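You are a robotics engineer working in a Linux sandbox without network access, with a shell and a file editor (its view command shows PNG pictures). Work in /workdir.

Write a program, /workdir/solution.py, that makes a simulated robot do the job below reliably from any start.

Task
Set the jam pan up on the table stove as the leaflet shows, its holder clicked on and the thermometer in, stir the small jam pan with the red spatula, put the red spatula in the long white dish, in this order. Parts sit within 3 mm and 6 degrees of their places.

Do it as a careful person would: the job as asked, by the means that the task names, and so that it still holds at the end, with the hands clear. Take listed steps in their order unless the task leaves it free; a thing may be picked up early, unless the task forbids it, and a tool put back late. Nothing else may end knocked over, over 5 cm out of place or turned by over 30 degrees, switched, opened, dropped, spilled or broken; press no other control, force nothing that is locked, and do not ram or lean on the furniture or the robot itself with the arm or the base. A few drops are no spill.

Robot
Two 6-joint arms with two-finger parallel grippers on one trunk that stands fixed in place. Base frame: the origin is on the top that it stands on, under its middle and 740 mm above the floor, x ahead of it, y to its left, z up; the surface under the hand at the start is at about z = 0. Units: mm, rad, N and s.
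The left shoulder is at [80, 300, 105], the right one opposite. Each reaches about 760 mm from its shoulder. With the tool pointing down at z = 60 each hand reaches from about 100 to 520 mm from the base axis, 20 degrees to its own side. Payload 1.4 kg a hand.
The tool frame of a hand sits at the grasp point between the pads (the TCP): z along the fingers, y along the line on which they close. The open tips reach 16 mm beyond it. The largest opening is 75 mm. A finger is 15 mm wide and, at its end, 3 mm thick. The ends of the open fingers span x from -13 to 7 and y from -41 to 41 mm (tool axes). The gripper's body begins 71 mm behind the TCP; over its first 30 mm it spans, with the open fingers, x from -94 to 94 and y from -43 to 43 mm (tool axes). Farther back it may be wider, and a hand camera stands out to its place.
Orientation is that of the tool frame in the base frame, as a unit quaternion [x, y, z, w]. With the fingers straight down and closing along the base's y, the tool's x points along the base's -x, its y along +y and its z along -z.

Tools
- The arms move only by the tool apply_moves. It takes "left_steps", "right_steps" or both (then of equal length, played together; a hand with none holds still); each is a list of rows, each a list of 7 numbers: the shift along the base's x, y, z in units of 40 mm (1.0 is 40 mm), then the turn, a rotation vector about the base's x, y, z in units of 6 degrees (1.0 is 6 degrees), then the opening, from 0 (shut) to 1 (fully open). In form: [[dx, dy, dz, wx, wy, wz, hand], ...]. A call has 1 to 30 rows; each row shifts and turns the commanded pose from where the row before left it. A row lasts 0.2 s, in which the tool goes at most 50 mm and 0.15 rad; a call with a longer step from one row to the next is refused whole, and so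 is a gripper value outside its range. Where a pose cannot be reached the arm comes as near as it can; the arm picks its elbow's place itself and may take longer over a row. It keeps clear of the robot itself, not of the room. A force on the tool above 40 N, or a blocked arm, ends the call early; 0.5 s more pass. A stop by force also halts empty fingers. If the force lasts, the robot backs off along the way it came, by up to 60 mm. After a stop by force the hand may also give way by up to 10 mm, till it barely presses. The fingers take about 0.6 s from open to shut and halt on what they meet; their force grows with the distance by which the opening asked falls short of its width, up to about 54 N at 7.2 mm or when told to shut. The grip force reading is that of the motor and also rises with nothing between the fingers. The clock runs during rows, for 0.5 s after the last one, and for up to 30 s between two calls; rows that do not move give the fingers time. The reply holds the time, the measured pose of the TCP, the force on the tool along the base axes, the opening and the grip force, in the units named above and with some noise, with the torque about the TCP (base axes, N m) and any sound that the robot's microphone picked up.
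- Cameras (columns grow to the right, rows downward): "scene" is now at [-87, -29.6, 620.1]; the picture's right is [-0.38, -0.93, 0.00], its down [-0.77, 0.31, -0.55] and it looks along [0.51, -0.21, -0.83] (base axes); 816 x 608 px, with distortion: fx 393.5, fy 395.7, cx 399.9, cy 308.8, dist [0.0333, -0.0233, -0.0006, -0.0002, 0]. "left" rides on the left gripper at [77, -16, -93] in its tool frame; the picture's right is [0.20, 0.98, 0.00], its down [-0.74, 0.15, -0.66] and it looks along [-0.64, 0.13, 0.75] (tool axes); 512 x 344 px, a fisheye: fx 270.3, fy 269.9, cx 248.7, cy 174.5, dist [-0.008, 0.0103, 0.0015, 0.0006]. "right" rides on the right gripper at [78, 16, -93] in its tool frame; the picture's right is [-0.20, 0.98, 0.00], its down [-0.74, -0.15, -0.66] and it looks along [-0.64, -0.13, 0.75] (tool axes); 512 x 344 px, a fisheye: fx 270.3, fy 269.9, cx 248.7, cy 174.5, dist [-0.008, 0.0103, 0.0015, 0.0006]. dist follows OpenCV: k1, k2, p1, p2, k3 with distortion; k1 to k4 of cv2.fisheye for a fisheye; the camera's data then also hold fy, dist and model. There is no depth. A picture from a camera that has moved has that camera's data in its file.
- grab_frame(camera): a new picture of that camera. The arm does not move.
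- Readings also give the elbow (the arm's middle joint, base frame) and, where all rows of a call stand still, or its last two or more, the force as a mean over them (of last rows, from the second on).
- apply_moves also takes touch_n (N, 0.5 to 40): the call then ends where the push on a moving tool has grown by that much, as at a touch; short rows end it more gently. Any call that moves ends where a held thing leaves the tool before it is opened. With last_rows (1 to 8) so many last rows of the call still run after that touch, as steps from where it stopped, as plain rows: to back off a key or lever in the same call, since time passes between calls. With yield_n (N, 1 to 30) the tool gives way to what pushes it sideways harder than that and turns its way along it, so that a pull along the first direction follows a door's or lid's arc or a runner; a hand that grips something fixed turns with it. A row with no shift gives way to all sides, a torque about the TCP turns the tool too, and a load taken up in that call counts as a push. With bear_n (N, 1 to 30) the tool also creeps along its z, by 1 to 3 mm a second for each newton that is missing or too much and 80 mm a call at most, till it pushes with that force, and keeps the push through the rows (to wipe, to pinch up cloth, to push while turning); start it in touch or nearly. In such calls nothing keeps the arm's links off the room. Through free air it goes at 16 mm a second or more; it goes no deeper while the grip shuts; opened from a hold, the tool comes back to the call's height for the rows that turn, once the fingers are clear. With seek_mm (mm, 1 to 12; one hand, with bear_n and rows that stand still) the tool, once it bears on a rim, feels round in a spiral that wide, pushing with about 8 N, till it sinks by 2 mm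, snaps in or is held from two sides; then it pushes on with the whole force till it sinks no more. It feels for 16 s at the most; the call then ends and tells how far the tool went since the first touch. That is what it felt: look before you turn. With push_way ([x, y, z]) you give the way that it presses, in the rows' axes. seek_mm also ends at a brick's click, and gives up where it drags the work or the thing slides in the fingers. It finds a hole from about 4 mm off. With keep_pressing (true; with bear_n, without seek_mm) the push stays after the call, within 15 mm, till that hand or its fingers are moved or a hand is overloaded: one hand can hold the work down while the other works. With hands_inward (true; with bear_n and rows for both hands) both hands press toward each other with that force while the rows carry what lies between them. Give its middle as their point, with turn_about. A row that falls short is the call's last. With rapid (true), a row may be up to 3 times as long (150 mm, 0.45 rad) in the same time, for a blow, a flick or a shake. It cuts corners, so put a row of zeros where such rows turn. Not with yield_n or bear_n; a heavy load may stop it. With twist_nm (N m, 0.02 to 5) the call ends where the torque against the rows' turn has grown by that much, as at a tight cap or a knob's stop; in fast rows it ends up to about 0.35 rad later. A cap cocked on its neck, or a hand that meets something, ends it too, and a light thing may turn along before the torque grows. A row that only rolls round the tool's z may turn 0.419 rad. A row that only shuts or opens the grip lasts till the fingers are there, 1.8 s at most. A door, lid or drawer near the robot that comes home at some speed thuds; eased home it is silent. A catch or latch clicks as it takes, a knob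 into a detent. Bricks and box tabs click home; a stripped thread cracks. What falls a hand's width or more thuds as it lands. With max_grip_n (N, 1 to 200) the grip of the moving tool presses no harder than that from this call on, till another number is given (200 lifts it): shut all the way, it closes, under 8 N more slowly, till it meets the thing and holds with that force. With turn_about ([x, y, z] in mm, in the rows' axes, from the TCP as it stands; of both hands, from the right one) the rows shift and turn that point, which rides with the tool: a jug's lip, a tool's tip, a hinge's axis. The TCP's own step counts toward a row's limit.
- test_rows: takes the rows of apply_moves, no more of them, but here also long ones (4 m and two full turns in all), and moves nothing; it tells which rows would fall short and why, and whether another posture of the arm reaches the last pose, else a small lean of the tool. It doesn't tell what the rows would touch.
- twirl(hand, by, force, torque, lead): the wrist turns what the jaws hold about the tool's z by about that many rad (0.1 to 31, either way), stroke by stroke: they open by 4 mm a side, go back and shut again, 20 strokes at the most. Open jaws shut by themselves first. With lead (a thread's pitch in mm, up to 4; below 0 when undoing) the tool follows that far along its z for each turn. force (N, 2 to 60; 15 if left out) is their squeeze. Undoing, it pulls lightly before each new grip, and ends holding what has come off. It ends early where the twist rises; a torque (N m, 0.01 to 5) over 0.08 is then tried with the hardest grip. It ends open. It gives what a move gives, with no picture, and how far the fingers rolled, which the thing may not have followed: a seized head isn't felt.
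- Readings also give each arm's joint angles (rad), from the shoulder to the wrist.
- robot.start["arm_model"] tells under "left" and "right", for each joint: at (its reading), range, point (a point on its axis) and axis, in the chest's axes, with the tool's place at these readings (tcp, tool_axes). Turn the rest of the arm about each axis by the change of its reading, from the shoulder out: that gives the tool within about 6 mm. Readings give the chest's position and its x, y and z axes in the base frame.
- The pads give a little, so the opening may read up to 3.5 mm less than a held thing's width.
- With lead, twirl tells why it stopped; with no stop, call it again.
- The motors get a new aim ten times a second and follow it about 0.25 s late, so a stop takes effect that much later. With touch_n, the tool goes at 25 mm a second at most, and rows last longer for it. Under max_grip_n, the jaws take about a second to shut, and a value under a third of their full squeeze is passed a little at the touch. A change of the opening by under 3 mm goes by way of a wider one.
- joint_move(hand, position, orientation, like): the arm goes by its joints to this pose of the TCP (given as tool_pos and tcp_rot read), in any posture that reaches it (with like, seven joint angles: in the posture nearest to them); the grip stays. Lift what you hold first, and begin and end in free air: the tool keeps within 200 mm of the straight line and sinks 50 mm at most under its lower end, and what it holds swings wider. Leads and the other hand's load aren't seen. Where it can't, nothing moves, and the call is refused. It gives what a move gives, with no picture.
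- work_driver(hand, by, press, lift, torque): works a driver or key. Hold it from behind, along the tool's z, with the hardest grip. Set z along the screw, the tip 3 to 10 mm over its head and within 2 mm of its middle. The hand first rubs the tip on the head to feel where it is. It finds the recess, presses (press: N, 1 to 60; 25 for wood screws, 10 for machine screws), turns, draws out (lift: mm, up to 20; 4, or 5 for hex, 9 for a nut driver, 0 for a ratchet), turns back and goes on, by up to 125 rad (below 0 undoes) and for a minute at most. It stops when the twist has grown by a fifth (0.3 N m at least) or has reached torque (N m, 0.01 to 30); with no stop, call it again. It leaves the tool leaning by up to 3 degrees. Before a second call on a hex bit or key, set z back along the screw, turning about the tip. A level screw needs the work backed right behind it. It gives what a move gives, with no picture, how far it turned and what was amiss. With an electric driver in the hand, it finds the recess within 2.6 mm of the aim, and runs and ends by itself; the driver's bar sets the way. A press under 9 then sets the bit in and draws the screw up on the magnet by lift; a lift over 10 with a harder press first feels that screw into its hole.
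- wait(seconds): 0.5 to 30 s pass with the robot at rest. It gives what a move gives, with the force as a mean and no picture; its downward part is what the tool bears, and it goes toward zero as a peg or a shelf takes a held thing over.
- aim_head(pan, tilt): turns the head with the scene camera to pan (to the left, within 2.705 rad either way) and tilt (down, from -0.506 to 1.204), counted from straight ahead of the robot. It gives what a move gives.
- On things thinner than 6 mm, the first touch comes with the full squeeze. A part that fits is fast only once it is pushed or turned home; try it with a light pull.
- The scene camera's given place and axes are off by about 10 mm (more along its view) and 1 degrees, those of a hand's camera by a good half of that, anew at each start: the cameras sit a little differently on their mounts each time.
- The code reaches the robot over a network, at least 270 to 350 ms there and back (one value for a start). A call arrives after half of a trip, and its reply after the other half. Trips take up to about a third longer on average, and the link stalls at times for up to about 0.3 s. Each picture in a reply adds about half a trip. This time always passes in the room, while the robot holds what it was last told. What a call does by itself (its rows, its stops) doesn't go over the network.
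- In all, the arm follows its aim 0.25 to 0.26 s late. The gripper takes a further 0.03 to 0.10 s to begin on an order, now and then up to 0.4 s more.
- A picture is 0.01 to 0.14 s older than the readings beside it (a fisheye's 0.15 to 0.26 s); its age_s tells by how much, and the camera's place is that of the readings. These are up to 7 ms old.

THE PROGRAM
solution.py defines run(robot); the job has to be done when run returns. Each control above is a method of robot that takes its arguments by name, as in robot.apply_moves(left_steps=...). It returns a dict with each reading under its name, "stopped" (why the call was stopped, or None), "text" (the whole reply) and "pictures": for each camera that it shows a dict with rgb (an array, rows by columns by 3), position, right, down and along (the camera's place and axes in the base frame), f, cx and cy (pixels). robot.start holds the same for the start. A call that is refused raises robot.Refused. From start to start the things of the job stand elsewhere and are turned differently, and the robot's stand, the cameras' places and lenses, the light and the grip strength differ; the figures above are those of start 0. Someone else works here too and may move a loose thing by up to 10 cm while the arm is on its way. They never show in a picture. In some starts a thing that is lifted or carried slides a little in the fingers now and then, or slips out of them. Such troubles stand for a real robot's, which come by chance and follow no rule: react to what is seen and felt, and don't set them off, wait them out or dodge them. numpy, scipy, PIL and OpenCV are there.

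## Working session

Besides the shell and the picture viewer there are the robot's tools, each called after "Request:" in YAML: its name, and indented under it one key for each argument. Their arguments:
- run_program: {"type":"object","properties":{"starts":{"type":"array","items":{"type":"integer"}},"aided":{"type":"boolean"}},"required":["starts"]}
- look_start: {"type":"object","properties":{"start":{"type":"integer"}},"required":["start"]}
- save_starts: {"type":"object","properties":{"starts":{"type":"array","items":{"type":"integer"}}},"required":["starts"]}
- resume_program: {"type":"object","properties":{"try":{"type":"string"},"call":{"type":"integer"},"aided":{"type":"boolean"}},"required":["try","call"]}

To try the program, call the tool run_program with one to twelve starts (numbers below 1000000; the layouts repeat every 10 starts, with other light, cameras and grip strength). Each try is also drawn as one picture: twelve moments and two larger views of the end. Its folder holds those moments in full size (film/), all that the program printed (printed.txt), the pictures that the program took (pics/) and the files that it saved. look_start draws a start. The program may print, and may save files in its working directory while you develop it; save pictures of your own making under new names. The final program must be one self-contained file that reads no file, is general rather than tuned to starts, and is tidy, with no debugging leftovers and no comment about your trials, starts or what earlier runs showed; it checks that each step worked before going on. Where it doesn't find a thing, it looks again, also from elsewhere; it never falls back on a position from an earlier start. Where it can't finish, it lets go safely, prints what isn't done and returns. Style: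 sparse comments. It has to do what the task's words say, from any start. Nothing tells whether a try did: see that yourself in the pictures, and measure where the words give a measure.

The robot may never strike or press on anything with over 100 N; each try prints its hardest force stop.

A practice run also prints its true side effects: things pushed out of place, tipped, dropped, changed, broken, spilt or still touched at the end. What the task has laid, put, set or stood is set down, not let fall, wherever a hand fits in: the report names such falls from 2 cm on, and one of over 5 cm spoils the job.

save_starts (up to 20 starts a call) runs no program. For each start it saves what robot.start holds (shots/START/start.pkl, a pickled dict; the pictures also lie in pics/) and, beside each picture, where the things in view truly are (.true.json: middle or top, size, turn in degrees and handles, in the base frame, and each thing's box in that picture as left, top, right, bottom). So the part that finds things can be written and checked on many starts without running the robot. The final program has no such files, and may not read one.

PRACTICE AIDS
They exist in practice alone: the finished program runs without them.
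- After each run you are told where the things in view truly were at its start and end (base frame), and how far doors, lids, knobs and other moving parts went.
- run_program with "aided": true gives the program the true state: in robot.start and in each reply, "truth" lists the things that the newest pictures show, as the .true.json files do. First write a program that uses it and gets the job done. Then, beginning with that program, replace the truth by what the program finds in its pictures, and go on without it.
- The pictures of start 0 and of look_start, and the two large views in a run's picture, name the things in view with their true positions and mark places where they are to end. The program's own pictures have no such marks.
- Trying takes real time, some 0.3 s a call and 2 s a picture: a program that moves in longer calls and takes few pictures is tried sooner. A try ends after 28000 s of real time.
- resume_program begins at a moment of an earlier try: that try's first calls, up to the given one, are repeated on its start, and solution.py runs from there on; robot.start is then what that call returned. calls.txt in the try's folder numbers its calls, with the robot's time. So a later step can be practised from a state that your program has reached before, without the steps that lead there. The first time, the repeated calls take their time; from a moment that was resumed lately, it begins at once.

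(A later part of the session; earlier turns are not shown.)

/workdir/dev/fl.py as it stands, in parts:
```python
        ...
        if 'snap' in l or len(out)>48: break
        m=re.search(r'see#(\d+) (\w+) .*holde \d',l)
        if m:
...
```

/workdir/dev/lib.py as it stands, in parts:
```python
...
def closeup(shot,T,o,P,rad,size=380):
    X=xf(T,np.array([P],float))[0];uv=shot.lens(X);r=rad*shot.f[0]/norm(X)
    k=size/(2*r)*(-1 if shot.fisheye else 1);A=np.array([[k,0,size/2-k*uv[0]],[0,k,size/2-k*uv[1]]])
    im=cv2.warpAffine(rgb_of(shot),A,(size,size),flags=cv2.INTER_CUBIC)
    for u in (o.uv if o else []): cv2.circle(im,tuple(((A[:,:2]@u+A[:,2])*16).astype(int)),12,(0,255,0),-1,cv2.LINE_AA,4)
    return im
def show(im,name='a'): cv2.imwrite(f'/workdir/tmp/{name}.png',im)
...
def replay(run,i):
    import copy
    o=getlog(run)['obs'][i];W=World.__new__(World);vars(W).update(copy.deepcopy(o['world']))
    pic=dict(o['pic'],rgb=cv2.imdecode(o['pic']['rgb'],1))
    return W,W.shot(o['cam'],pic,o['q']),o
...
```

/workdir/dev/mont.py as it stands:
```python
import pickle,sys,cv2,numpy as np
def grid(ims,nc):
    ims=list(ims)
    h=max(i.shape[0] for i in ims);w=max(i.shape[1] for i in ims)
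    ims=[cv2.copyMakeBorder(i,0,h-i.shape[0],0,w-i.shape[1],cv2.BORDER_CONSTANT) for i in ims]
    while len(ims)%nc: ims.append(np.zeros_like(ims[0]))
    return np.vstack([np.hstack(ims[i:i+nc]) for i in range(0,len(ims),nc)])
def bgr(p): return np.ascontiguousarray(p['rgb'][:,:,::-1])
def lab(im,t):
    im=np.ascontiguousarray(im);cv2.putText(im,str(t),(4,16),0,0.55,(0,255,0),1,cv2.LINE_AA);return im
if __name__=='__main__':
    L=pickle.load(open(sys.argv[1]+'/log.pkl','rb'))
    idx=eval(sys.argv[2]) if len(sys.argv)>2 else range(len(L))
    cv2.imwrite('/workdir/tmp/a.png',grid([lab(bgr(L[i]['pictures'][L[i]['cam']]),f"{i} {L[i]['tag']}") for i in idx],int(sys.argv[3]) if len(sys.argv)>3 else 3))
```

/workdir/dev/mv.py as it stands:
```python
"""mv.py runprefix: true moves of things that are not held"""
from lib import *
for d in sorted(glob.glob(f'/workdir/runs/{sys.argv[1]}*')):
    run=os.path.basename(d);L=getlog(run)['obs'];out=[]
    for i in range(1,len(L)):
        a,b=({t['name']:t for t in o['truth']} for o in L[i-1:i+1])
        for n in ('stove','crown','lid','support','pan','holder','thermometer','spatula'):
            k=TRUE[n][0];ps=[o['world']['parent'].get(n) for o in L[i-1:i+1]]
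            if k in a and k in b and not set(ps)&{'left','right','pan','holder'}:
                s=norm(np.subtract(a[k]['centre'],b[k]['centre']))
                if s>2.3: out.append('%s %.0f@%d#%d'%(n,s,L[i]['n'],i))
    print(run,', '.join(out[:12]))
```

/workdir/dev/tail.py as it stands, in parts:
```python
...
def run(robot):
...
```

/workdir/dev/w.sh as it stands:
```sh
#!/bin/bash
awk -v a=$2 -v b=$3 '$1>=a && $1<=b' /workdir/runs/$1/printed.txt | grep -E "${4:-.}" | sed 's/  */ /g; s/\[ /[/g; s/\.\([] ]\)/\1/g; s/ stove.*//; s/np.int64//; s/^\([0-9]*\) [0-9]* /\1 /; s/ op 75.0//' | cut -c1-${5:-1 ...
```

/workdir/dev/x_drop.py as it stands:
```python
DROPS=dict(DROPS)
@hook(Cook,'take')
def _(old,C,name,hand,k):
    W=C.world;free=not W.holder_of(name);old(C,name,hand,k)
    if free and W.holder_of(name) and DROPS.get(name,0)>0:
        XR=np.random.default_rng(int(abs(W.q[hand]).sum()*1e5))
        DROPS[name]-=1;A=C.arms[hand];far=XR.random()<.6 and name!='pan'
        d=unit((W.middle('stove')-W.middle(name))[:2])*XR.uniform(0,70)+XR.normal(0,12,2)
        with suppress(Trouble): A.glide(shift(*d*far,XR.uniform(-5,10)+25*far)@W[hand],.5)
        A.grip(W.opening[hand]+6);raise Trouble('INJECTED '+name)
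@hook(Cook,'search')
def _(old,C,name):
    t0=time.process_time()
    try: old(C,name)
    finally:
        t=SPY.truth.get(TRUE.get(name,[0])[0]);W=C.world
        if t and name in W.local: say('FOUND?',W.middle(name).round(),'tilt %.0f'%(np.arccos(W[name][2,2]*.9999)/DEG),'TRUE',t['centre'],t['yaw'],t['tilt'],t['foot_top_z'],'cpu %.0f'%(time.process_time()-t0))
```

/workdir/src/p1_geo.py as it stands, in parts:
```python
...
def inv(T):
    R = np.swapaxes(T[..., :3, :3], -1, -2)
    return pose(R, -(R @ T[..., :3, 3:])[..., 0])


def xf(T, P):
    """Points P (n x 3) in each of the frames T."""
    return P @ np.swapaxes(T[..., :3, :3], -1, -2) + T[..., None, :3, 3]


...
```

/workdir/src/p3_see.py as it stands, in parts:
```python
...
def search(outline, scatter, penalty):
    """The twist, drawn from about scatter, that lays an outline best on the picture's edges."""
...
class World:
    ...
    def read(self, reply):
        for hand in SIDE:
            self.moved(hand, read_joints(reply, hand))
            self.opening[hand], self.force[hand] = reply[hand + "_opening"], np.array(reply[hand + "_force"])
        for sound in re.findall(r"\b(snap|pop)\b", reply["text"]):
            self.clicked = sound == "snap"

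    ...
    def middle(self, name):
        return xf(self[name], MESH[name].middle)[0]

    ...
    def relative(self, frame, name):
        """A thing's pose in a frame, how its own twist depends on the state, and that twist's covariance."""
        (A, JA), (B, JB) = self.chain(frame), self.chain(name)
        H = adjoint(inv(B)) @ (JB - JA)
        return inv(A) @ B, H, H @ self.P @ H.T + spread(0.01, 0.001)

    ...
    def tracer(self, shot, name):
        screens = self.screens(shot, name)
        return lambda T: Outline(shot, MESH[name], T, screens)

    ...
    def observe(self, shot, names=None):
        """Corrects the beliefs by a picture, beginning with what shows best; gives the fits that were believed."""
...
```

```bash
cd /workdir; cat src/p4_find.py; cat dev/ed.py; cat dev/mk.py
```

```text
# Finding things

CELL, GRAIN = 50, 2.5
TABLE = np.stack(np.meshgrid(-100 + GRAIN * np.arange(9 * CELL), -1125 + GRAIN * np.arange(16 * CELL), indexing="ij"), -1)
REVERSAL = shift(z=28.4) @ turn(Y_AXIS, PI)


def ground(world, point, name):
    """The height of what a thing at a point would lie on."""
    if name in ("stove", "dish"):
        return 0.0
    for other, top in (("stove", PLATE), ("dish", DISH_FLOOR)):
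        if other in world.local and (np.abs(xf(inv(world[other]), point)[0]) < MESH[other].corners.max(0))[:2].all():
            return top
    return BOARD


def edge_maps(shot, height, paints):
    """Seen from straight above: how well each spot passes for the border of a paint, in each of 16 directions."""
    Q = xf(inv(shot.T), np.dstack([TABLE, np.full(TABLE.shape[:2], height)])[2::5, 2::5])
    size = TABLE.shape[1::-1]
    uv = shot.lens(Q)
    blind = ~shot.inside(Q) | shot.under_arm(Q) | shot.under_gripper(uv)
    blind = cv2.resize(np.uint8(blind), size, interpolation=cv2.INTER_NEAREST) > 0
    lab = cv2.remap(shot.lab, cv2.resize(np.float32(uv), size), None, cv2.INTER_LINEAR)
    contrast = cv2.morphologyEx(lab, cv2.MORPH_GRADIENT, np.ones((3, 3))) ** 2 @ np.ones(3, np.float32)
    contrast /= contrast + 30
    tones, maps = tone(lab), []
    for paint in paints:
        like = likeness(tones, *PAINTS[paint])
        down, across = (cv2.Sobel(like, -1, dx, 1 - dx, ksize=5) / 44 * contrast for dx in (0, 1))
        for a in circle(16):
            step = -np.cos(a) * down - np.sin(a) * across - np.abs(np.sin(a) * down - np.cos(a) * across) * 0.5
            step = cv2.blur(cv2.dilate(np.sqrt(np.float32(step).clip(0, 1)), np.ones((3, 3))), (3, 3))
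            maps.append(np.where(blind, 60, 255 * step).astype(np.uint8))
    return np.array(maps)


def guesses(world, shot, name, near):
    """Scored poses at which a thing's silhouette fits a picture."""
    mesh, eye, pad = MESH[name], shot.T[:3, 3], 2 * CELL
    paints = np.unique(mesh.paints)
    base = ground(world, np.zeros(3) if near is None else near, name)
    lying = [shift(z=PARTS[name].stand) @ rests(name)[0], *(shift(z=-2) @ rests(name) if name in world.fallen else [])]
    height = base + xf(lying[0], mesh.middle)[0, 2]
    maps = np.pad(edge_maps(shot, height, paints), ((0, 0), (pad, pad), (pad, pad)))
    windows = np.lib.stride_tricks.sliding_window_view(maps, (CELL, CELL), (1, 2))
    span = 2 * PI / PARTS[name].symmetry
    turns = np.concatenate([turn(UP, np.arange(0, span, 7 / mesh.radius)) @ T for T in lying])
    turns[:, :2, 3] -= xf(turns, mesh.middle[None])[:, 0, :2]
    found = []
    for i, j in product(range(CELL, 7 * CELL, CELL), range(2 * CELL, 14 * CELL, CELL)):
        centre = np.r_[TABLE[i + CELL // 2, j + CELL // 2], base]
        if near is not None and norm((centre - near)[:2]) > 230:
            continue
        if unit(eye - centre)[2] < 0.3 or not shot.inside(xf(inv(shot.T), centre), -40)[0]:
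            continue
        for T in shift(*centre) @ turns:
            P, D, N, paint = mesh.edge_points(xf(inv(T), eye)[0], 0.004, 110)
            rim = N.any(1)
            rays, D, N = xf(T, P[rim]) - eye, D[rim] @ T[:3, :3].T, N[rim] @ T[:3, :3].T
            at = (eye[:2] + rays[:, :2] * (height - eye[2]) / rays[:, 2:] - centre[:2]) / GRAIN
            at = np.rint(at).clip(-pad, pad).astype(int) + [i + pad, j + pad]
            out = np.cross(rays, D)
            out *= np.sign(np.sum(out * N, 1))[:, None]
            way = np.rint(np.arctan2(out[:, 1], out[:, 0]) * 8 / PI).astype(int) % 16
            score = windows[16 * np.searchsorted(paints, paint[rim]) + way, at[:, 0], at[:, 1]].sum(0, np.uint16)
            best = np.array(np.unravel_index(score.argmax(), score.shape))
            found.append((score.max() / rim.sum(), shift(*(best - CELL // 2) * GRAIN) @ T))
    found = sorted(found, key=lambda item: -item[0])[:40]
    rays = [xf(T, mesh.middle)[0] - eye for _, T in found]
    return [(score, shot, shift(*ray * (ground(world, eye + ray, name) - base) / ray[2]) @ T)
            for (score, T), ray in zip(found, rays)]


def agreement(world, shots, name, T):
    """How well some pictures agree on a thing near a pose; with the refined pose and the best picture and fit."""
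    trial, views = deepcopy(world), []
    trial.enter(name, T, 7, 300 / MESH[name].radius)
    for shot in shots:
        fit = trial.measure(trial.recall(shot), name, False)
        if fit:
            views.append((merit(name, fit, min), fit.cover ** 2, shot, fit))
            if merit(name, fit, min) > 0.6 and fit.cover > 0.3:
                trial.believe(shot, name, fit)
    total = sum(m * w for m, w, *_ in views) / (sum(w for _, w, *_ in views) + 0.2)
    return total, trial[name], *max(views, key=lambda view: view[0] * view[1], default=[])[2:]


def locate(world, shots, name, near=None, hunches=()):
    """Looks for a thing at some poses and all over some pictures, and enters it where they agree; tells how well."""
    skin, radius, fallen = MESH[name].skin, MESH[name].radius, name in world.fallen
    found = [guess for shot in shots for guess in guesses(world, world.recall(shot), name, near)]
    others = set(world.things()) - {name, "pan", "dish", *world.riders(name)}
    tried, verdicts = [], [agreement(world, shots, name, T) for T in hunches]
    for _, shot, T in sorted(found, key=lambda guess: -guess[0]):
        if (any(apart(T, K, skin) < 0.3 * radius for K in tried)
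                or any(np.mean(gap_to(other, xf(inv(world[other]) @ T, skin)) < 0) > 0.1 for other in others)):
            continue
        tried.append(T)
        verdicts.append(agreement(world, dict.fromkeys([shot, *shots]), name, T))
        certain = verdicts[-1][0] > 0.95 and name not in LONG and not fallen
        if certain or len(tried) > (30 if fallen else 10):
            break
    score, T, shot, fit = max((verdict for verdict in verdicts if verdict[0] > 0.66),
                              key=lambda verdict: verdict[0], default=(0, None, None, None))
    if score:
        world.enter(name, T, 15, 600 / radius)
        world.believe(world.recall(shot), name, fit)
    world.recall(shots[-1])
    return score


def colours(world, shot, name, spots, screens=()):
    """The colours of spots on a thing; NaN where they are hidden."""
    Q = xf(world.relative(shot.camera, name)[0], spots)
    uv = np.float32(shot.lens(Q))
    hidden = np.any([~shot.inside(Q), shot.under_arm(Q), shot.under_gripper(uv), *(behind(Q, tris) for tris in screens)], 0)
    return np.where(hidden[:, None], np.nan, cv2.remap(shot.lab, uv[None], None, cv2.INTER_LINEAR)[0])


def red_in_dish(world, shot):
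    """How many square millimetres of the dish's inside show red."""
    spots = np.array(list(product(range(-135, 136, 5), range(-40, 41, 5), [8])))
    return 25 * np.sum(likeness(tone(colours(world, shot, "dish", spots)), *PAINTS["red"]) > 0.4)


def jam_is_plain(world, shot):
    """Whether the jam is in view and shows no more sugar."""
    spots = np.array([(x, y, 25) for x, y in product(range(-36, 37, 3), repeat=2) if np.hypot(x, y) < 38])
    redness = tone(colours(world, shot, "pan", spots, world.screens(shot, None)))[:, 1]
    return np.mean(redness > 0.7) > max(0.87 * np.isfinite(redness).mean(), 0.35)


def notch_votes(world, shot):
    """How much the crown's top stands out from its neighbourhood, all round its edge."""
    probe = np.array(list(product(np.linspace(-4.5, 4.5, 13), (-22, -23.5, -25), [16.3])))
    spots = np.concatenate(xf(turn(UP, circle(72)), probe))
    colour = colours(world, shot, "crown", spots, world.screens(shot, "crown")).reshape(72, -1, 3).mean(1)
    votes = np.sum((colour - np.roll(colour, 5, 0)) * (colour - np.roll(colour, -5, 0)), 1)
    return gaussian_filter1d(np.nan_to_num(votes).clip(0) ** 0.5, 1, mode="wrap")


def turn_votes(world, shot, name):
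    """How much a picture speaks for each of the turns in which a thing's body looks the same."""
    if name == "crown":
        return notch_votes(world, shot)
    T, screens, votes = world.relative(shot.camera, name)[0], world.screens(shot, name), []
    for spin in turn(UP, circle(PARTS[name].symmetry)):
        outline = Outline(shot, MESH[name], T @ spin, screens, 2500)
        marked = np.isin(outline.paints, ["white", "black", "red"])
        r, quality = outline.offsets(1.5) if marked.any() else np.zeros((2, outline.count))
        votes.append(np.sum((quality * np.exp(-0.5 * (r / 1.3) ** 2) - 0.25)[marked]))
    return np.array(votes)


def reversal_vote(world, shot):
    """How much better the holder fits a picture when taken for upside down."""
    T, trace = world.relative(shot.camera, "holder")[0], world.tracer(shot, "holder")
    fits = [align(trace, guess, spread(1.5, 2)) for guess in (T @ REVERSAL, T)]
    return merit("holder", fits[0]) - merit("holder", fits[1]) if all(fits) else 0.0


def review(world, shots, names, former=None):
    """Refines things by pictures, and tells by knob, ribs and notch which way stove, pan and crown face."""
    votes = {}
    for shot in shots:
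        for name in {"stove", "pan", "crown"} & set(world.observe(world.recall(shot), names)):
            votes[name] = votes.get(name, 0) + turn_votes(world, shot, name)
    for name, tally in votes.items():
        spins = circle(len(tally))
        if name in (former or {}):
            tally = tally + 2 * np.cos(heading(world[name]) + spins - heading(former[name]))
        world.attach(name, world.parent[name], 0, 3 * (name == "crown"), turn(UP, spins[tally.argmax()]))


def edit(f,*pairs):
    f='/workdir/src/'+f.replace('.py','')+'.py';s=open(f).read()
    for a,b in zip(pairs[::2],pairs[1::2]):
        if isinstance(a,tuple):
            i=s.index(a[0]);j=s.index(a[1],i) if a[1] else len(s);s=s[:i]+b+s[j:]
        else:
            assert s.count(a)==1,(s.count(a),a);s=s.replace(a,b)
    open(f,'w').write(s)
"""mk.py [stop=NAME] [resume=RUN:NAME] | final"""
import sys,glob
src=''.join(open(f).read() for f in sorted(glob.glob('/workdir/src/p*.py')))
a=dict(x.split('=') for x in sys.argv[1:] if '=' in x)
if 'final' not in sys.argv:
    order=['crown','lid','support','pan','holder','thermometer','stir','lay']
    res,skip=None,[]
    if 'resume' in a:
        r,n=a['resume'].split(':');res=f'/workdir/runs/{r}/state_{n}.pkl';skip=order[:order.index(n)]
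        import pickle;print('call',pickle.load(open(res,'rb'))[3])
    src+=open('/workdir/dev/tail.py').read()+f"STOP={a.get('stop')!r}\nRESUME={res!r}\nSKIP={skip!r}\n"
    if 'drops' in a: a['extra']='x_drop.py';src+='DROPS=%r\n'%[(x.split(':')[0],int(x.split(':')[1])) for x in a['drops'].split(',')]
    if 'extra' in a: src+=open('/workdir/dev/'+a['extra']).read()
compile(src,'s','exec');open('/workdir/solution.py','w').write(src);print(src.count('\n'),'lines')
```

```bash
cd /workdir/dev; cat ts.py; cat lib.py; cat tail.py
```

```text
from lib import *
import re
for d in sorted(d for p in sys.argv[1:] for d in glob.glob('/workdir/runs/'+p+'*')):
    if not os.path.exists(d+'/log.pkl'): continue
    L=open(d+'/printed.txt').read().split('\n');run=os.path.basename(d)
    for i,l in enumerate(L):
        if "PLAN thermometer ('finish'" in l:
            j=i+1
            while j<len(L)-1 and not re.search('TROUBLE| grip ',L[j]): j+=1
            seg=L[i:j+1];st=[k for k,s in enumerate(seg) if ' steer ' in s]
            if not st: continue
            ob=int(re.findall(r'see#(\d+)','\n'.join(seg[:st[0]]))[-1]);W=replay(run,ob)[0];h=W.parent['thermometer'];G=inv(W.local['thermometer'])
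            J=joint_twists(h,link_frames(h,W.posture(h)));p=xf(inv(W.local[h+' base']),W['thermometer'][:3,3])[0]
            Jp=W['thermometer'][:3,:3].T@(J[:3]+np.cross(J[3:].T,p).T);C=Jp@np.diag(1/STIFFNESS)@Jp.T/1000
            print(run,h[0],'at',G[:3,3].round(),'z',G[:3,2].round(1),'tries',len(st),'FAIL'*('TROUBLE' in L[j]),'Cz',C[2].round(1),'Cxx,yy',C[0,0].round(1),C[1,1].round(1))
import os
os.environ['OMP_NUM_THREADS']='1';os.environ['OPENBLAS_NUM_THREADS']='1'
import glob,pickle,sys,time,json
for f in sorted(glob.glob('/workdir/src/p*.py')): exec(compile(open(f).read(),f,'exec'))
from mont import grid,bgr,lab as label
cv2.setNumThreads(1)
np.set_printoptions(precision=2,suppress=True,linewidth=190)
TRUE={'stove':('table stove',[0,-6,35.5]),'crown':('brass burner crown',[0,0,8]),'lid':('small burner lid',[0,0,8]),'support':('pan support',[0,0,21.5]),
   'pan':('small jam pan',[0,3.2,37.5]),'holder':('thermometer holder',[0,0,16]),'thermometer':('sugar thermometer',[0,0,102.5]),'spatula':('red spatula',[0,0,125]),
   'tool board':('tool board',[0,0,20]),'pan board':('pan board',[0,0,5]),'dish':('stove dish',[0,0,4])}
def truth_poses(tr):
    tr={t['name']:t for t in tr};out={}
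    for n,(name,c) in TRUE.items():
        if name not in tr: continue
        t=tr[name]
        if n=='dish': out[n]=shift(*t['top'][:2])@turn(UP,t['yaw']*DEG);continue
        p=np.array(t['centre'],float);p[2]=np.mean(t['foot_top_z'])
        R=rot([0,0,(t['yaw']+45*(n=='support'))*DEG])@rot([t['tilt']*DEG*(1 if n=='holder' else -1),0,0])
        out[n]=pose(R,p-R@c)
    return out
def sixd(T): return six(T)*[1,1,1,1/DEG,1/DEG,1/DEG]
def rgb_of(shot): return (255*np.clip(cv2.cvtColor(shot.lab,cv2.COLOR_Lab2BGR),0,1)**.7).astype(np.uint8)
def overlay(W,shot,k=2,names=None):
    im=cv2.resize(rgb_of(shot),None,fx=k,fy=k,interpolation=cv2.INTER_CUBIC)
    for n in names or W.things():
        o=W.tracer(shot,n)(W.relative(shot.camera,n)[0])
        for u in (o.uv+.5)*k-.5: cv2.circle(im,tuple((u*16).astype(int)),8,(0,255,0),-1,cv2.LINE_AA,4)
    return im
def closeup(shot,T,o,P,rad,size=380):
    X=xf(T,np.array([P],float))[0];uv=shot.lens(X);r=rad*shot.f[0]/norm(X)
    k=size/(2*r)*(-1 if shot.fisheye else 1);A=np.array([[k,0,size/2-k*uv[0]],[0,k,size/2-k*uv[1]]])
    im=cv2.warpAffine(rgb_of(shot),A,(size,size),flags=cv2.INTER_CUBIC)
    for u in (o.uv if o else []): cv2.circle(im,tuple(((A[:,:2]@u+A[:,2])*16).astype(int)),12,(0,255,0),-1,cv2.LINE_AA,4)
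    return im
def show(im,name='a'): cv2.imwrite(f'/workdir/tmp/{name}.png',im)
def load(run):
    L=pickle.load(open(f'/workdir/runs/{run}/log.pkl','rb'))
    st=int(run.split('start')[1]);s=pickle.load(open(f'/workdir/shots/{st}/start.pkl','rb'))
    O={}
    for l in L: O.update(truth_poses(l.get('truth',[])))
    return s,L,O
_logs={}
def getlog(run):
    run=glob.glob(f'/workdir/runs/{run}*')[0] if not os.path.exists(f'/workdir/runs/{run}') else f'/workdir/runs/{run}'
    if run not in _logs: _logs.clear();_logs[run]=pickle.load(open(run+'/log.pkl','rb'))
    return _logs[run]
def replay(run,i):
    import copy
    o=getlog(run)['obs'][i];W=World.__new__(World);vars(W).update(copy.deepcopy(o['world']))
    pic=dict(o['pic'],rgb=cv2.imdecode(o['pic']['rgb'],1))
    return W,W.shot(o['cam'],pic,o['q']),o
def planner_at(run,i):
    W=replay(run,i)[0];P=Planner(W);st=pickle.load(open(glob.glob(f'/workdir/runs/{run}/state_crown.pkl')[0],'rb'));vars(P).update(st[1]);P.map_room();return W,P


# ---- development harness ----
import pickle, copy, time, traceback, sys, os
np.set_printoptions(precision=1, suppress=True, linewidth=200)
TRUE={'stove':('table stove',[0,-6,35.5]),'crown':('brass burner crown',[0,0,8]),'lid':('small burner lid',[0,0,8]),'support':('pan support',[0,0,21.5]),
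   'pan':('small jam pan',[0,3.2,37.5]),'holder':('thermometer holder',[0,0,16]),'thermometer':('sugar thermometer',[0,0,102.5]),'spatula':('red spatula',[0,0,125])}
def sixd(T): return six(T)*[1,1,1,1/DEG,1/DEG,1/DEG]
class Spy:
    def __init__(s, robot):
        s.r, s.start, s.Refused, s.n, s.t, s.truth = robot, robot.start, robot.Refused, 0, 0, {}
    def __getattr__(s, name):
        def call(**k):
            s.n += 1
            r = getattr(s.r, name)(**k)
            s.t = r.get('time', s.t)
            if name == 'grab_frame':
                s.truth.update({t['name']: t for t in r.get('truth', [])})
            else:
                s.reply = r
                odd = [l for l in r['text'].split('\n') if l.split(':')[0] not in KNOWN and 'joints allow' not in l and 'mean force' not in l and 'so far' not in l]
                if odd or r['stopped']: say('  TEXT', r['stopped'], ' | '.join(odd)[:400])
            return r
        return call
KNOWN = set()
LOG = {'obs': [], 'drive': []}
def say(*a): print('%d %.0f' % (SPY.n, SPY.t), *a, flush=True)
def hook(cls, name):
    def deco(f):
        old = getattr(cls, name)
        setattr(cls, name, lambda self, *a, **k: f(old, self, *a, **k))
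    return deco
@hook(World, 'shot')
def _(old, W, camera, picture, q=None):
    LOG['obs'].append(dict(n=SPY.n, cam=camera, world=copy.deepcopy(W), truth=list(SPY.truth.values()), q=q, pic=dict(picture, rgb=cv2.imencode('.png', picture['rgb'])[1])))
    return old(W, camera, picture, q)
@hook(World, 'observe')
def _(old, W, shot, names=None):
    before = {n: W.relative(shot.camera, n)[0] for n in W.things()}
    seen = old(W, shot, names)
    if names and len(names) < 9:
        LOG['obs'][-1]['names'] = list(names)
        say('    see#%d' % (len(LOG['obs']) - 1), shot.camera[:-7], *['%s %.2f/%.2f d%.1f' % (n[:5], merit(n, seen[n]), seen[n].share, apart(before[n], W.relative(shot.camera, n)[0], MESH[n].skin)) if n in seen else n[:5] + ' --' for n in dict.fromkeys(names)])
    return seen
@hook(Arm, 'drive')
def _(old, A, postures, free):
    lead = A.lead.copy()
    old(A, postures, free)
    W, h = A.world, A.hand
    say('    go', h[0], len(postures), W[h][:3, 3].round(), 'off', (W[h] - W.tool(h, postures[-1]))[:3, 3], 'F', np.round(SPY.reply[h + '_force']), 'op', W.opening[h])
@hook(Arm, 'grip')
def _(old, A, *a):
    old(A, *a); say('   grip', A.hand, a, A.world.opening[A.hand], SPY.reply[A.hand + '_finger_force'])
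@hook(Planner, 'plan')
def _(old, P, name, *a):
    r = old(P, name, *a); say('PLAN', name, r[:3]); return r
@hook(Cook, 'steer')
def _(old, C, hand, target, *a, **k):
    n = SPY.n
    try: return old(C, hand, target, *a, **k)
    finally: say('  steer', SPY.n - n, 'calls', sixd(inv(C.world[hand]) @ target()))
def save_state(C, tag):
    if os.path.exists('state_%s.pkl' % tag): return
    arms = {h: {k: v for k, v in vars(a).items() if k != 'robot'} for h, a in C.arms.items()}
    pickle.dump((C.world.__dict__, {k: v for k, v in vars(C.planner).items() if k in ('first', 'unknown')}, {h: {k: v for k, v in a.items() if k != 'world'} for h, a in arms.items()}, SPY.n, SPY.first), open('state_%s.pkl' % tag, 'wb'))
    say('STATE', tag, 'cpu %.0f' % time.process_time())
@hook(Cook, 'fit')
def _(old, C, name):
    if name in SKIP: return
    save_state(C, name)
    if name == STOP: raise KeyboardInterrupt
    old(C, name)
for _n in ('stir', 'lay'):
    @hook(Cook, _n)
    def _(old, C, name=_n):
        if name in SKIP: return
        save_state(C, name)
        if name == STOP: raise KeyboardInterrupt
        old(C)
def true_seat(n):
    b = SEATS[n].base
    if TRUE[n][0] not in SPY.truth: return ''
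    A, B = SPY.truth[TRUE[n][0]], SPY.truth[TRUE[b][0]]
    d = rot([0, 0, -B['yaw'] * DEG]) @ (np.array(A['centre']) - B['centre'])
    return 'TRUE %s yaw %.0f tilt %.0f' % (d[:2] + TRUE[b][1][:2] - TRUE[n][1][:2] - SEATS[n].poses[0][:2, 3], wrap((A['yaw'] - B['yaw']) * DEG) / DEG, A['tilt']) + ' z %s' % A['foot_top_z']
@hook(Cook, 'seated')
def _(old, C, n, *a):
    r = old(C, n, *a); W, s = C.world, SEATS[n]
    if W.parent[n] == s.base and LOG.get('last') != (n, SPY.n):
        LOG['last'] = n, SPY.n
        e = min((C.misfit(n, p) for p in W[s.base] @ s.poses), key=lambda e: norm(e[3:])); R = W[s.base][:3, :3]
        say(' SEATED', n, r, e[:3] @ R, e[3:] @ R / DEG, true_seat(n))
    return r
@hook(Cook, 'check_pan')
def _(old, C, *a):
    if 'holder' not in SKIP or a: old(C, *a)
@hook(Cook, 'recover')
def _(old, C, trouble):
    say('TROUBLE', trouble)
    if not isinstance(trouble, Trouble): traceback.print_exception(trouble, file=sys.stdout)
    old(C, trouble)
@hook(Cook, 'search')
def _(old, C, name):
    old(C, name); say('FOUND', name, sixd(C.world[name]))
@hook(Cook, 'survey')
def _(old, C):
    if not RESUME: return old(C)
    w, p, arms, SPY.n, _ = STATE
    vars(C.world).update(w); vars(C.planner).update(p); C.planner.map_room()
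    for h in SIDE: vars(C.arms[h]).update(arms[h])
real_run = run
def run(robot):
    global SPY, STATE
    SPY = Spy(robot)
    if RESUME:
        STATE = pickle.load(open(RESUME, 'rb')); SPY.start = STATE[-1]
    SPY.first = SPY.start
    KNOWN.update(SPY.start)
    try: real_run(SPY)
    except KeyboardInterrupt: pass
    except Exception: traceback.print_exc(file=sys.stdout)
    finally:
        for o in LOG['obs']: o['world'] = vars(o['world'])
        pickle.dump(LOG, open('log.pkl', 'wb')); say('END cpu %.0f' % time.process_time()); print(' ' * 2500)
```

```bash
cd /workdir/dev; cat > ta.py <<'E'
from lib import *
import re
n='thermometer'
def state(run,i):
    W,sh,o=replay(run,i);t={t['name']:t for t in o['truth']}
    tip=(xf(inv(W['holder']),W[n][:3,3])[0]+[0,6.35,-28.1]).round(1);R=W['holder'][:3,:3]
    if not t: return tip,''
    a,b=t['sugar thermometer'],t['thermometer holder'];d=np.array(a['centre'])-b['centre'];d[2]=np.mean(a['foot_top_z'])-np.mean(b['foot_top_z'])
    return tip,'%s t%d'%(((d-W.middle(n)+W.middle('holder'))@R).round(1),a['tilt'])
for d in sorted(d for p in sys.argv[1:] for d in glob.glob('/workdir/runs/'+p+'*')):
    if not os.path.exists(d+'/log.pkl'): continue
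    L=open(d+'/printed.txt').read().split('\n');run=os.path.basename(d)
    for i,l in enumerate(L):
        if "PLAN thermometer ('finish'" in l:
            j=i+1
            while j<len(L)-1 and not re.search('TROUBLE| grip ',L[j]): j+=1
            seg=L[i:j+1];st=[k for k,s in enumerate(seg) if ' steer ' in s]
            for k in st[:3]:
                a=int(re.findall(r'see#(\d+)','\n'.join(seg[:k]))[-1]);b=re.findall(r'see#(\d+)','\n'.join(seg[k:]))
                if len(b)<2: continue
                W=replay(run,a)[0];G=inv(W.local[n])
                print(re.sub(' +',' ',' '.join(map(str,[run[-3:],'flat' if abs(G[1,1])>.7 else 'edge',*state(run,a),'->',*state(run,int(b[1])),re.search(r'off \[.*?\]',seg[k+1])[0]]))))
E
python ta.py 026 027 029
```

```text
120 flat [0.8 1.6 6.6] -> [-5.2 2.1 -1.2] off [-2.1 0.6 13.5]
120 flat [ 3.1 -1.6 8.2] -> [ 1.1 -0.9 -15.5] off [-1.2 -1.3 -0.7]
121 edge [ 0.3 -0.1 5.8] -> [ 0. 0.9 -12.5] off [-0.3 0.4 2.6]
122 flat [-1.7 -0.7 6.2] -> [-1.5 1. -3. ] off [ 2.2 -0.2 11.6]
122 flat [-2.5 3.2 6.2] -> [-4.2 5.2 -3.1] off [ 0.4 -0.6 12. ]
122 flat [ 2.1 -2.3 6.3] -> [-0.9 -1.6 -3.6] off [ 1.1 0.2 10.9]
123 edge [0.4 1.7 8.3] -> [ -0.2 0. -11.1] off [-0.6 -0.3 3.9]
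124 flat [-1.2 -0.1 7.2] -> [ -0.7 0.6 -17.7] off [ 1. -0.1 -3. ]
124 flat [-3.1 0.8 6.9] -> [-1.8 3.3 -8. ] off [0.4 0.3 6.8]
124 flat [ 2.5 -1.3 7.8] -> [ 2.1 -1.3 -10.7] off [-0.8 1.6 4.1]
125 flat [0.7 1. 6.2] -> [-7.8 1.3 -2.8] off [-5.1 0.7 11.7]
125 flat [2.9 4.2 6.8] -> [-6.3 2.7 1.3] off [-6.6 0.3 15.8]
125 flat [-2. -1.8 8. ] -> [-11.9 -1.1 -2.6] off [-5. -1.2 12. ]
125 flat [-0.4 1.8 6.9] -> [-4.8 -0.9 -2.8] off [-4.4 0.9 12. ]
125 flat [3.1 1.1 7.6] -> [-1.7 -2.8 -2.9] off [-4.1 1.1 11.8]
125 flat [-4.1 1. 6.2] -> [ -4.5 -0.2 -13.6] off [-1.4 0. 1.3]
126 edge [0.5 0.9 6.9] -> [ 0.5 1.4 -14.1] off [ 0.7 -0.3 1. ]
127 flat [-0.8 0.1 7.3] -> [ -1. 0.1 -15.3] off [-0.7 0.3 -0.5]
128 edge [-0.9 0.2 6.7] -> [ -0.5 0.5 -13.1] off [-0.9 0.5 1.6]
129 edge [0.3 1.6 6.3] -> [ 0.5 0.8 -12.5] off [0.6 0.2 2. ]
130 flat [ 0.9 -0.4 6.9] [1.4 1.6 1.2] t0 -> [-5.4 -1. -1.3] [0.8 3.2 2.1] t2 off [-1. 1.7 15.1]
130 flat [ 2.9 -1.6 7.4] [1.2 2.3 0.8] t0 -> [-2.1 -2.1 -3.9] [0.4 1.7 1.6] t2 off [-2.5 1.8 12.7]
130 flat [-2.9 2.6 6.7] [0.5 2.7 0.4] t0 -> [-8.8 1.1 -2.4] [1.2 2.2 3.1] t2 off [-1.3 1.4 14.1]
130 flat [-0.4 0.2 7.9] [0.5 0.8 1.8] t0 -> [ -0.4 0.5 -14.1] [-0.3 0.7 1.7] t1 off [-0.4 1.1 2.5]
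131 edge [-2.4 28.8 13.2] [ 2.8 -11. -3.7] t2 -> [ -5.9 19.9 -23.6] [ 2.6 -11.8 6.2] t1 off [ 2.3 0.6 -0.2]
138 edge [-0.5 1.5 6.5] [-1.1 0.2 -0.3] t1 -> [ 0.7 -0. -12.9] [-1.6 1.1 -0.4] t0 off [-0.3 1.3 3.8]
140 flat [-0.5 -0.5 7. ] [-0.6 1.5 -0.3] t1 -> [ 0.7 0.3 -17.2] [-0.5 1.5 -1.6] t1 off [-0.6 -0.4 -0.4]
142 flat [-0.2 -0.4 6.5] [ 0.2 -0.9 2.2] t1 -> [-13.5 0.8 -4.4] [ 4.8 -2.2 4.2] t2 off [ 6.6 0.2 12.2]
142 flat [-4.4 0.9 8.2] [ 5.2 -2.5 4. ] t5 -> [-15.3 2.7 -5.5] [ 8.2 -3.4 4.7] t5 off [ 4.9 -1.5 11.3]
142 flat [ 3.8 -1.5 8. ] [ 6.7 -3.5 5.3] t7 -> [-5.8 0.3 -6.1] [10.7 -4.2 6.9] t9 off [ 3.8 -0.5 10.4]
145 flat [0.4 0.1 7.9] [ 0. -0.9 2.3] t1 -> [ 0.1 -0.4 -18.1] [-0.2 0.3 2.3] t0 off [ 1.1 -0.6 -1.3]
147 flat [-0.3 1.5 6.3] [ 2. -0.6 1.9] t1 -> [ 0.1 1. -16.5] [ 0.6 -0.3 1.7] t1 off [-0.4 0.2 0.3]
149 edge [0.9 0.7 7.2] [-0.8 -0.9 1.5] t1 -> [ 0.4 1.2 -16.5] [-0.4 -0.2 0.7] t1 off [ 0.3 -0.2 0.3]
```

```bash
cd /workdir/dev; cat > tc.py <<'E'
from lib import *
import re
n='thermometer';rows=[]
for d in sorted(d for p in sys.argv[1:] for d in glob.glob('/workdir/runs/'+p+'*')):
    L=open(d+'/printed.txt').read().split('\n');run=os.path.basename(d)
    i=[i for i,l in enumerate(L) if "PLAN thermometer ('finish'" in l][0];seg=L[i:];k=[k for k,s in enumerate(seg) if ' steer ' in s][0]
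    a=re.findall(r'see#(\d+) (\w+)','\n'.join(seg[:k]))[-2:];b=re.findall(r'see#(\d+) (\w+)','\n'.join(seg[k:]))[:2]
    hand=replay(run,int(a[0][0]))[0].parent[n];ims=[]
    for (j,c) in a+b:
        if c==hand: continue
        W,sh,o=replay(run,int(j));W.observe(sh,o['names']);T=W.relative(sh.camera,'holder')[0]
        class O: uv=np.r_[W.tracer(sh,n)(W.relative(sh.camera,n)[0]).uv,W.tracer(sh,'holder')(T).uv]
        ims+=[label(closeup(sh,T,x,[0,-6,36],34,380),run[-3:]+' '+j) for x in (None,O)]
    rows.append(np.hstack(ims))
show(np.vstack(rows))
E
python tc.py 029_start142 027_start130 026_start125 026_start122
```

```text
Traceback (most recent call last):
  File "/workdir/dev/tc.py", line 15, in <module>
    show(np.vstack(rows))
         ~~~~~~~~~^^^^^^
ValueError: all the input array dimensions except for the concatenation axis must match exactly, but along dimension 1, the array at index 0 has size 1520 and the array at index 2 has size 2280
```

View /workdir/tmp/a.png

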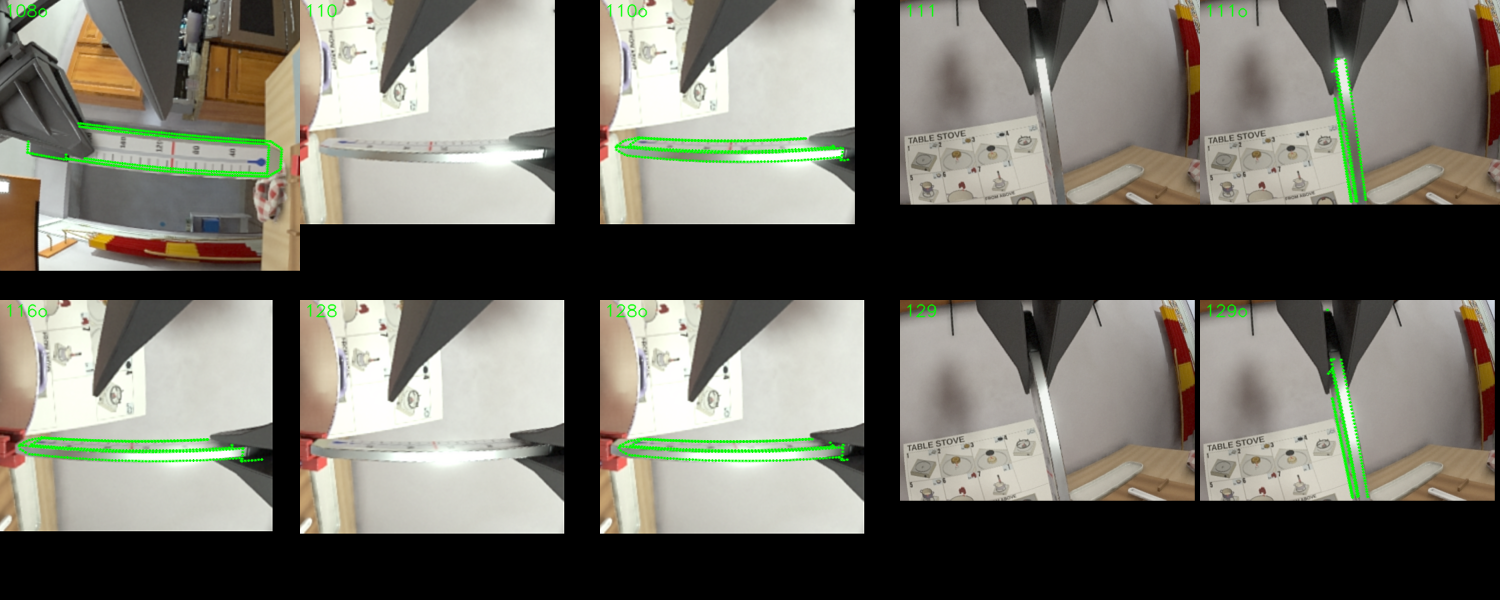

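```bash
cd /workdir/dev; sed -i 's/if c==hand: continue/if c!=OTHER[hand]: continue/; s/\[-2:\];b=/[-3:];b=/; s/rows.append(np.hstack(ims))/rows.append(np.hstack(ims[-4:]))/; s/,34,380)/,34,340)/' tc.py; python tc.py 029_start142 027_start130 026_start125 026_start122
```

```text
(no output)
```

View /workdir/tmp/a.png

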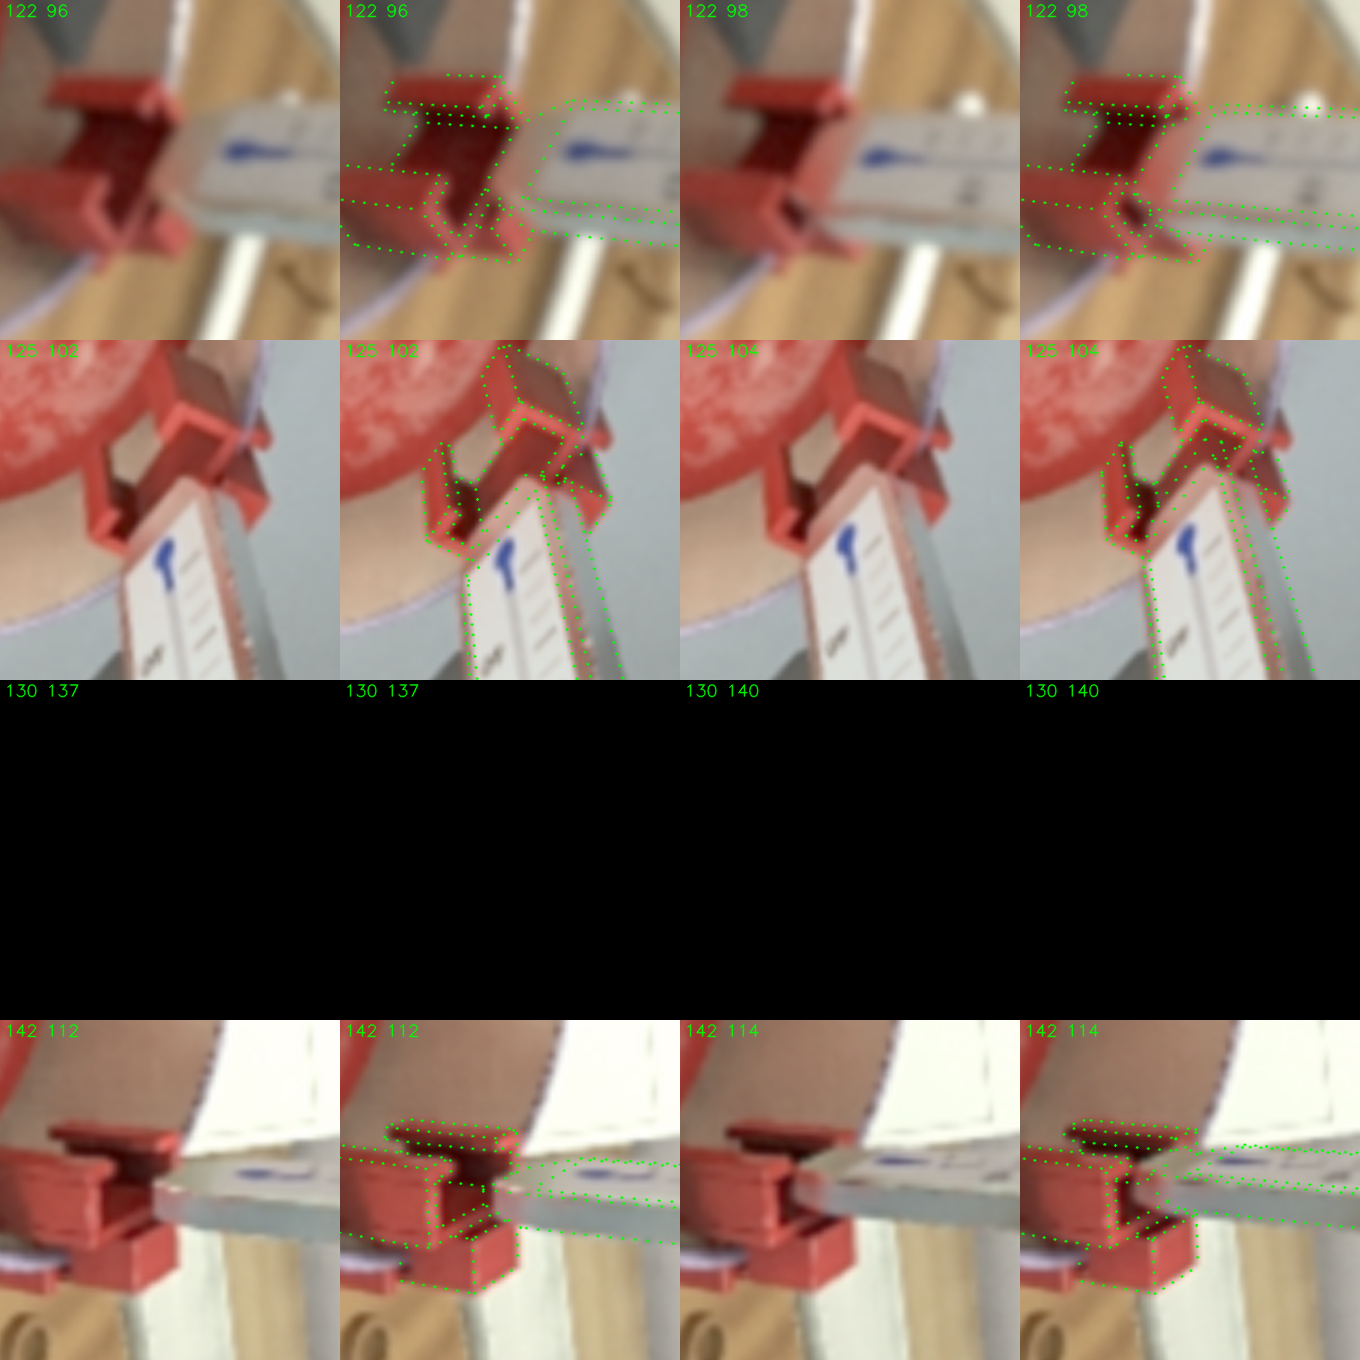

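```bash
cd /workdir/dev; ./w.sh 029_start146 160 250 "PLAN|grip|TROUBLE|FOUND\?|steer|SEATED" 150; python mv.py 029_start146 "thermometer holder" 2>&1 | tail -12; grep -n "def apart" -A6 ../src/p1_geo.py; grep -h -B3 "the held thing" ../runs/02[16]*/printed.txt | grep -E "grip|TEXT|go" | cut -c1-110 | tail -24
```

```text
160 steer 3 calls [-0.2 -0.2 0.5 -0 -0.1 0.1]
162 steer 2 calls [0.3 0.7 -0.1 -0 0.1 -0.1]
163 grip right (0, 200) 35.3 59.1
167 grip right (41.3,) 41.3 0.1
167 TROUBLE INJECTED holder
168 grip right (0, 200) 0.0 30.7
169 grip right (np.float64(55.8),) 56.2 0.1
191 FOUND? [130 -505 16] tilt 165 TRUE [142.0, -504.0, 15.0] -59.0 166 [-4.0, 34.0] cpu 41
191 PLAN holder ('take', 'right', (55))
195 steer 2 calls [-0.7 0.3 -0.1 -0 -0.2 -0.3]
197 steer 2 calls [-0.3 0.1 0.9 0.2 0.2 -0.1]
198 grip right (0, 200) 35.3 58.8
200 PLAN holder ('rest', 'right', (155))
206 steer 2 calls [0.2 0.2 1.2 0 -0 -0.1]
209 grip right (55.3,) 55.0 0.0
211 PLAN holder ('take', 'left', (12))
217 steer 3 calls [-0.7 0.1 1.6 -0.2 -0.2 -0.3]
219 steer 2 calls [0.6 0.2 0.5 0.3 -0.2 -0.2]
220 grip left (0, 200) 35.3 58.8
222 PLAN holder ('rest', 'left', (199))
226 steer 2 calls [-1 0 -0.7 -0.4 0.1 -0.2]
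229 grip left (55.3,) 55.2 0.0
231 PLAN holder ('take', 'right', (6))
237 steer 3 calls [1.2 1.7 -0.5 -0.4 0.5 0.2]
239 steer 2 calls [0.5 0.2 -0.3 -0.1 0.1 0.1]
240 grip right (0, 200) 35.3 59.0
242 TROUBLE the holder cannot be brought to its place with any grasp
243 grip right (0, 200) 35.3 58.6
246 TROUBLE the holder cannot be brought to its place with any grasp
247 grip right (0, 200) 35.3 58.4
250 TROUBLE the holder cannot be brought to its place with any grasp
029_start146 stove 97@20#9
70:def apart(A, B, points, weights=(1, 1, 1)):
71-    return norm((xf(A, points) - xf(B, points)) * weights, axis=-1).max(-1)
72-
73-
74-def twist(x):
75-    return pose(rot(x[..., 3:]), x[..., :3])
76-
116 217     go r 5 [388.  66.  93.] off [-4.3 -5.  -5.4] F [ -8.  -6. -10.] op 4.3
118 221   TEXT stopped in row 13 (right hand): the held thing left the tool; the commanded pose is now the mea
217 392    grip right (0, 25) 27.4 20.6
218 395   TEXT stopped in row 6 (right hand): the held thing left the tool; the commanded pose is now the meas
99 179    grip right (0, 200) 4.7 58.9
100 181   TEXT stopped in row 7 (right hand): the held thing left the tool; the commanded pose is now the meas
214 365     go l 10 [390. 174. 120.] off [-3.8  0.8 -2.1] F [0. 0. 2.] op 75.0
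215 368   TEXT stopped in row 9 (right hand): the held thing left the tool; the commanded pose is now the meas
191 356     go r 5 [ 328. -381.   61.] off [ 0.2 -0.2 -0.4] F [ 0. -0. -3.] op 28.4
193 358   TEXT stopped in row 1 (right hand): the held thing left the tool; the commanded pose is now the meas
114 217    grip right (0, 200) 4.6 59.2
116 220   TEXT stopped in row 1 (right hand): the held thing left the tool; the commanded pose is now the meas
336 630    grip left (0, 200) 40.8 57.9
337 632    grip left (np.float64(39.6),) 41.3 14.2
338 633   TEXT stopped in row 5 (left hand): the held thing left the tool; the commanded pose is now the measu
```

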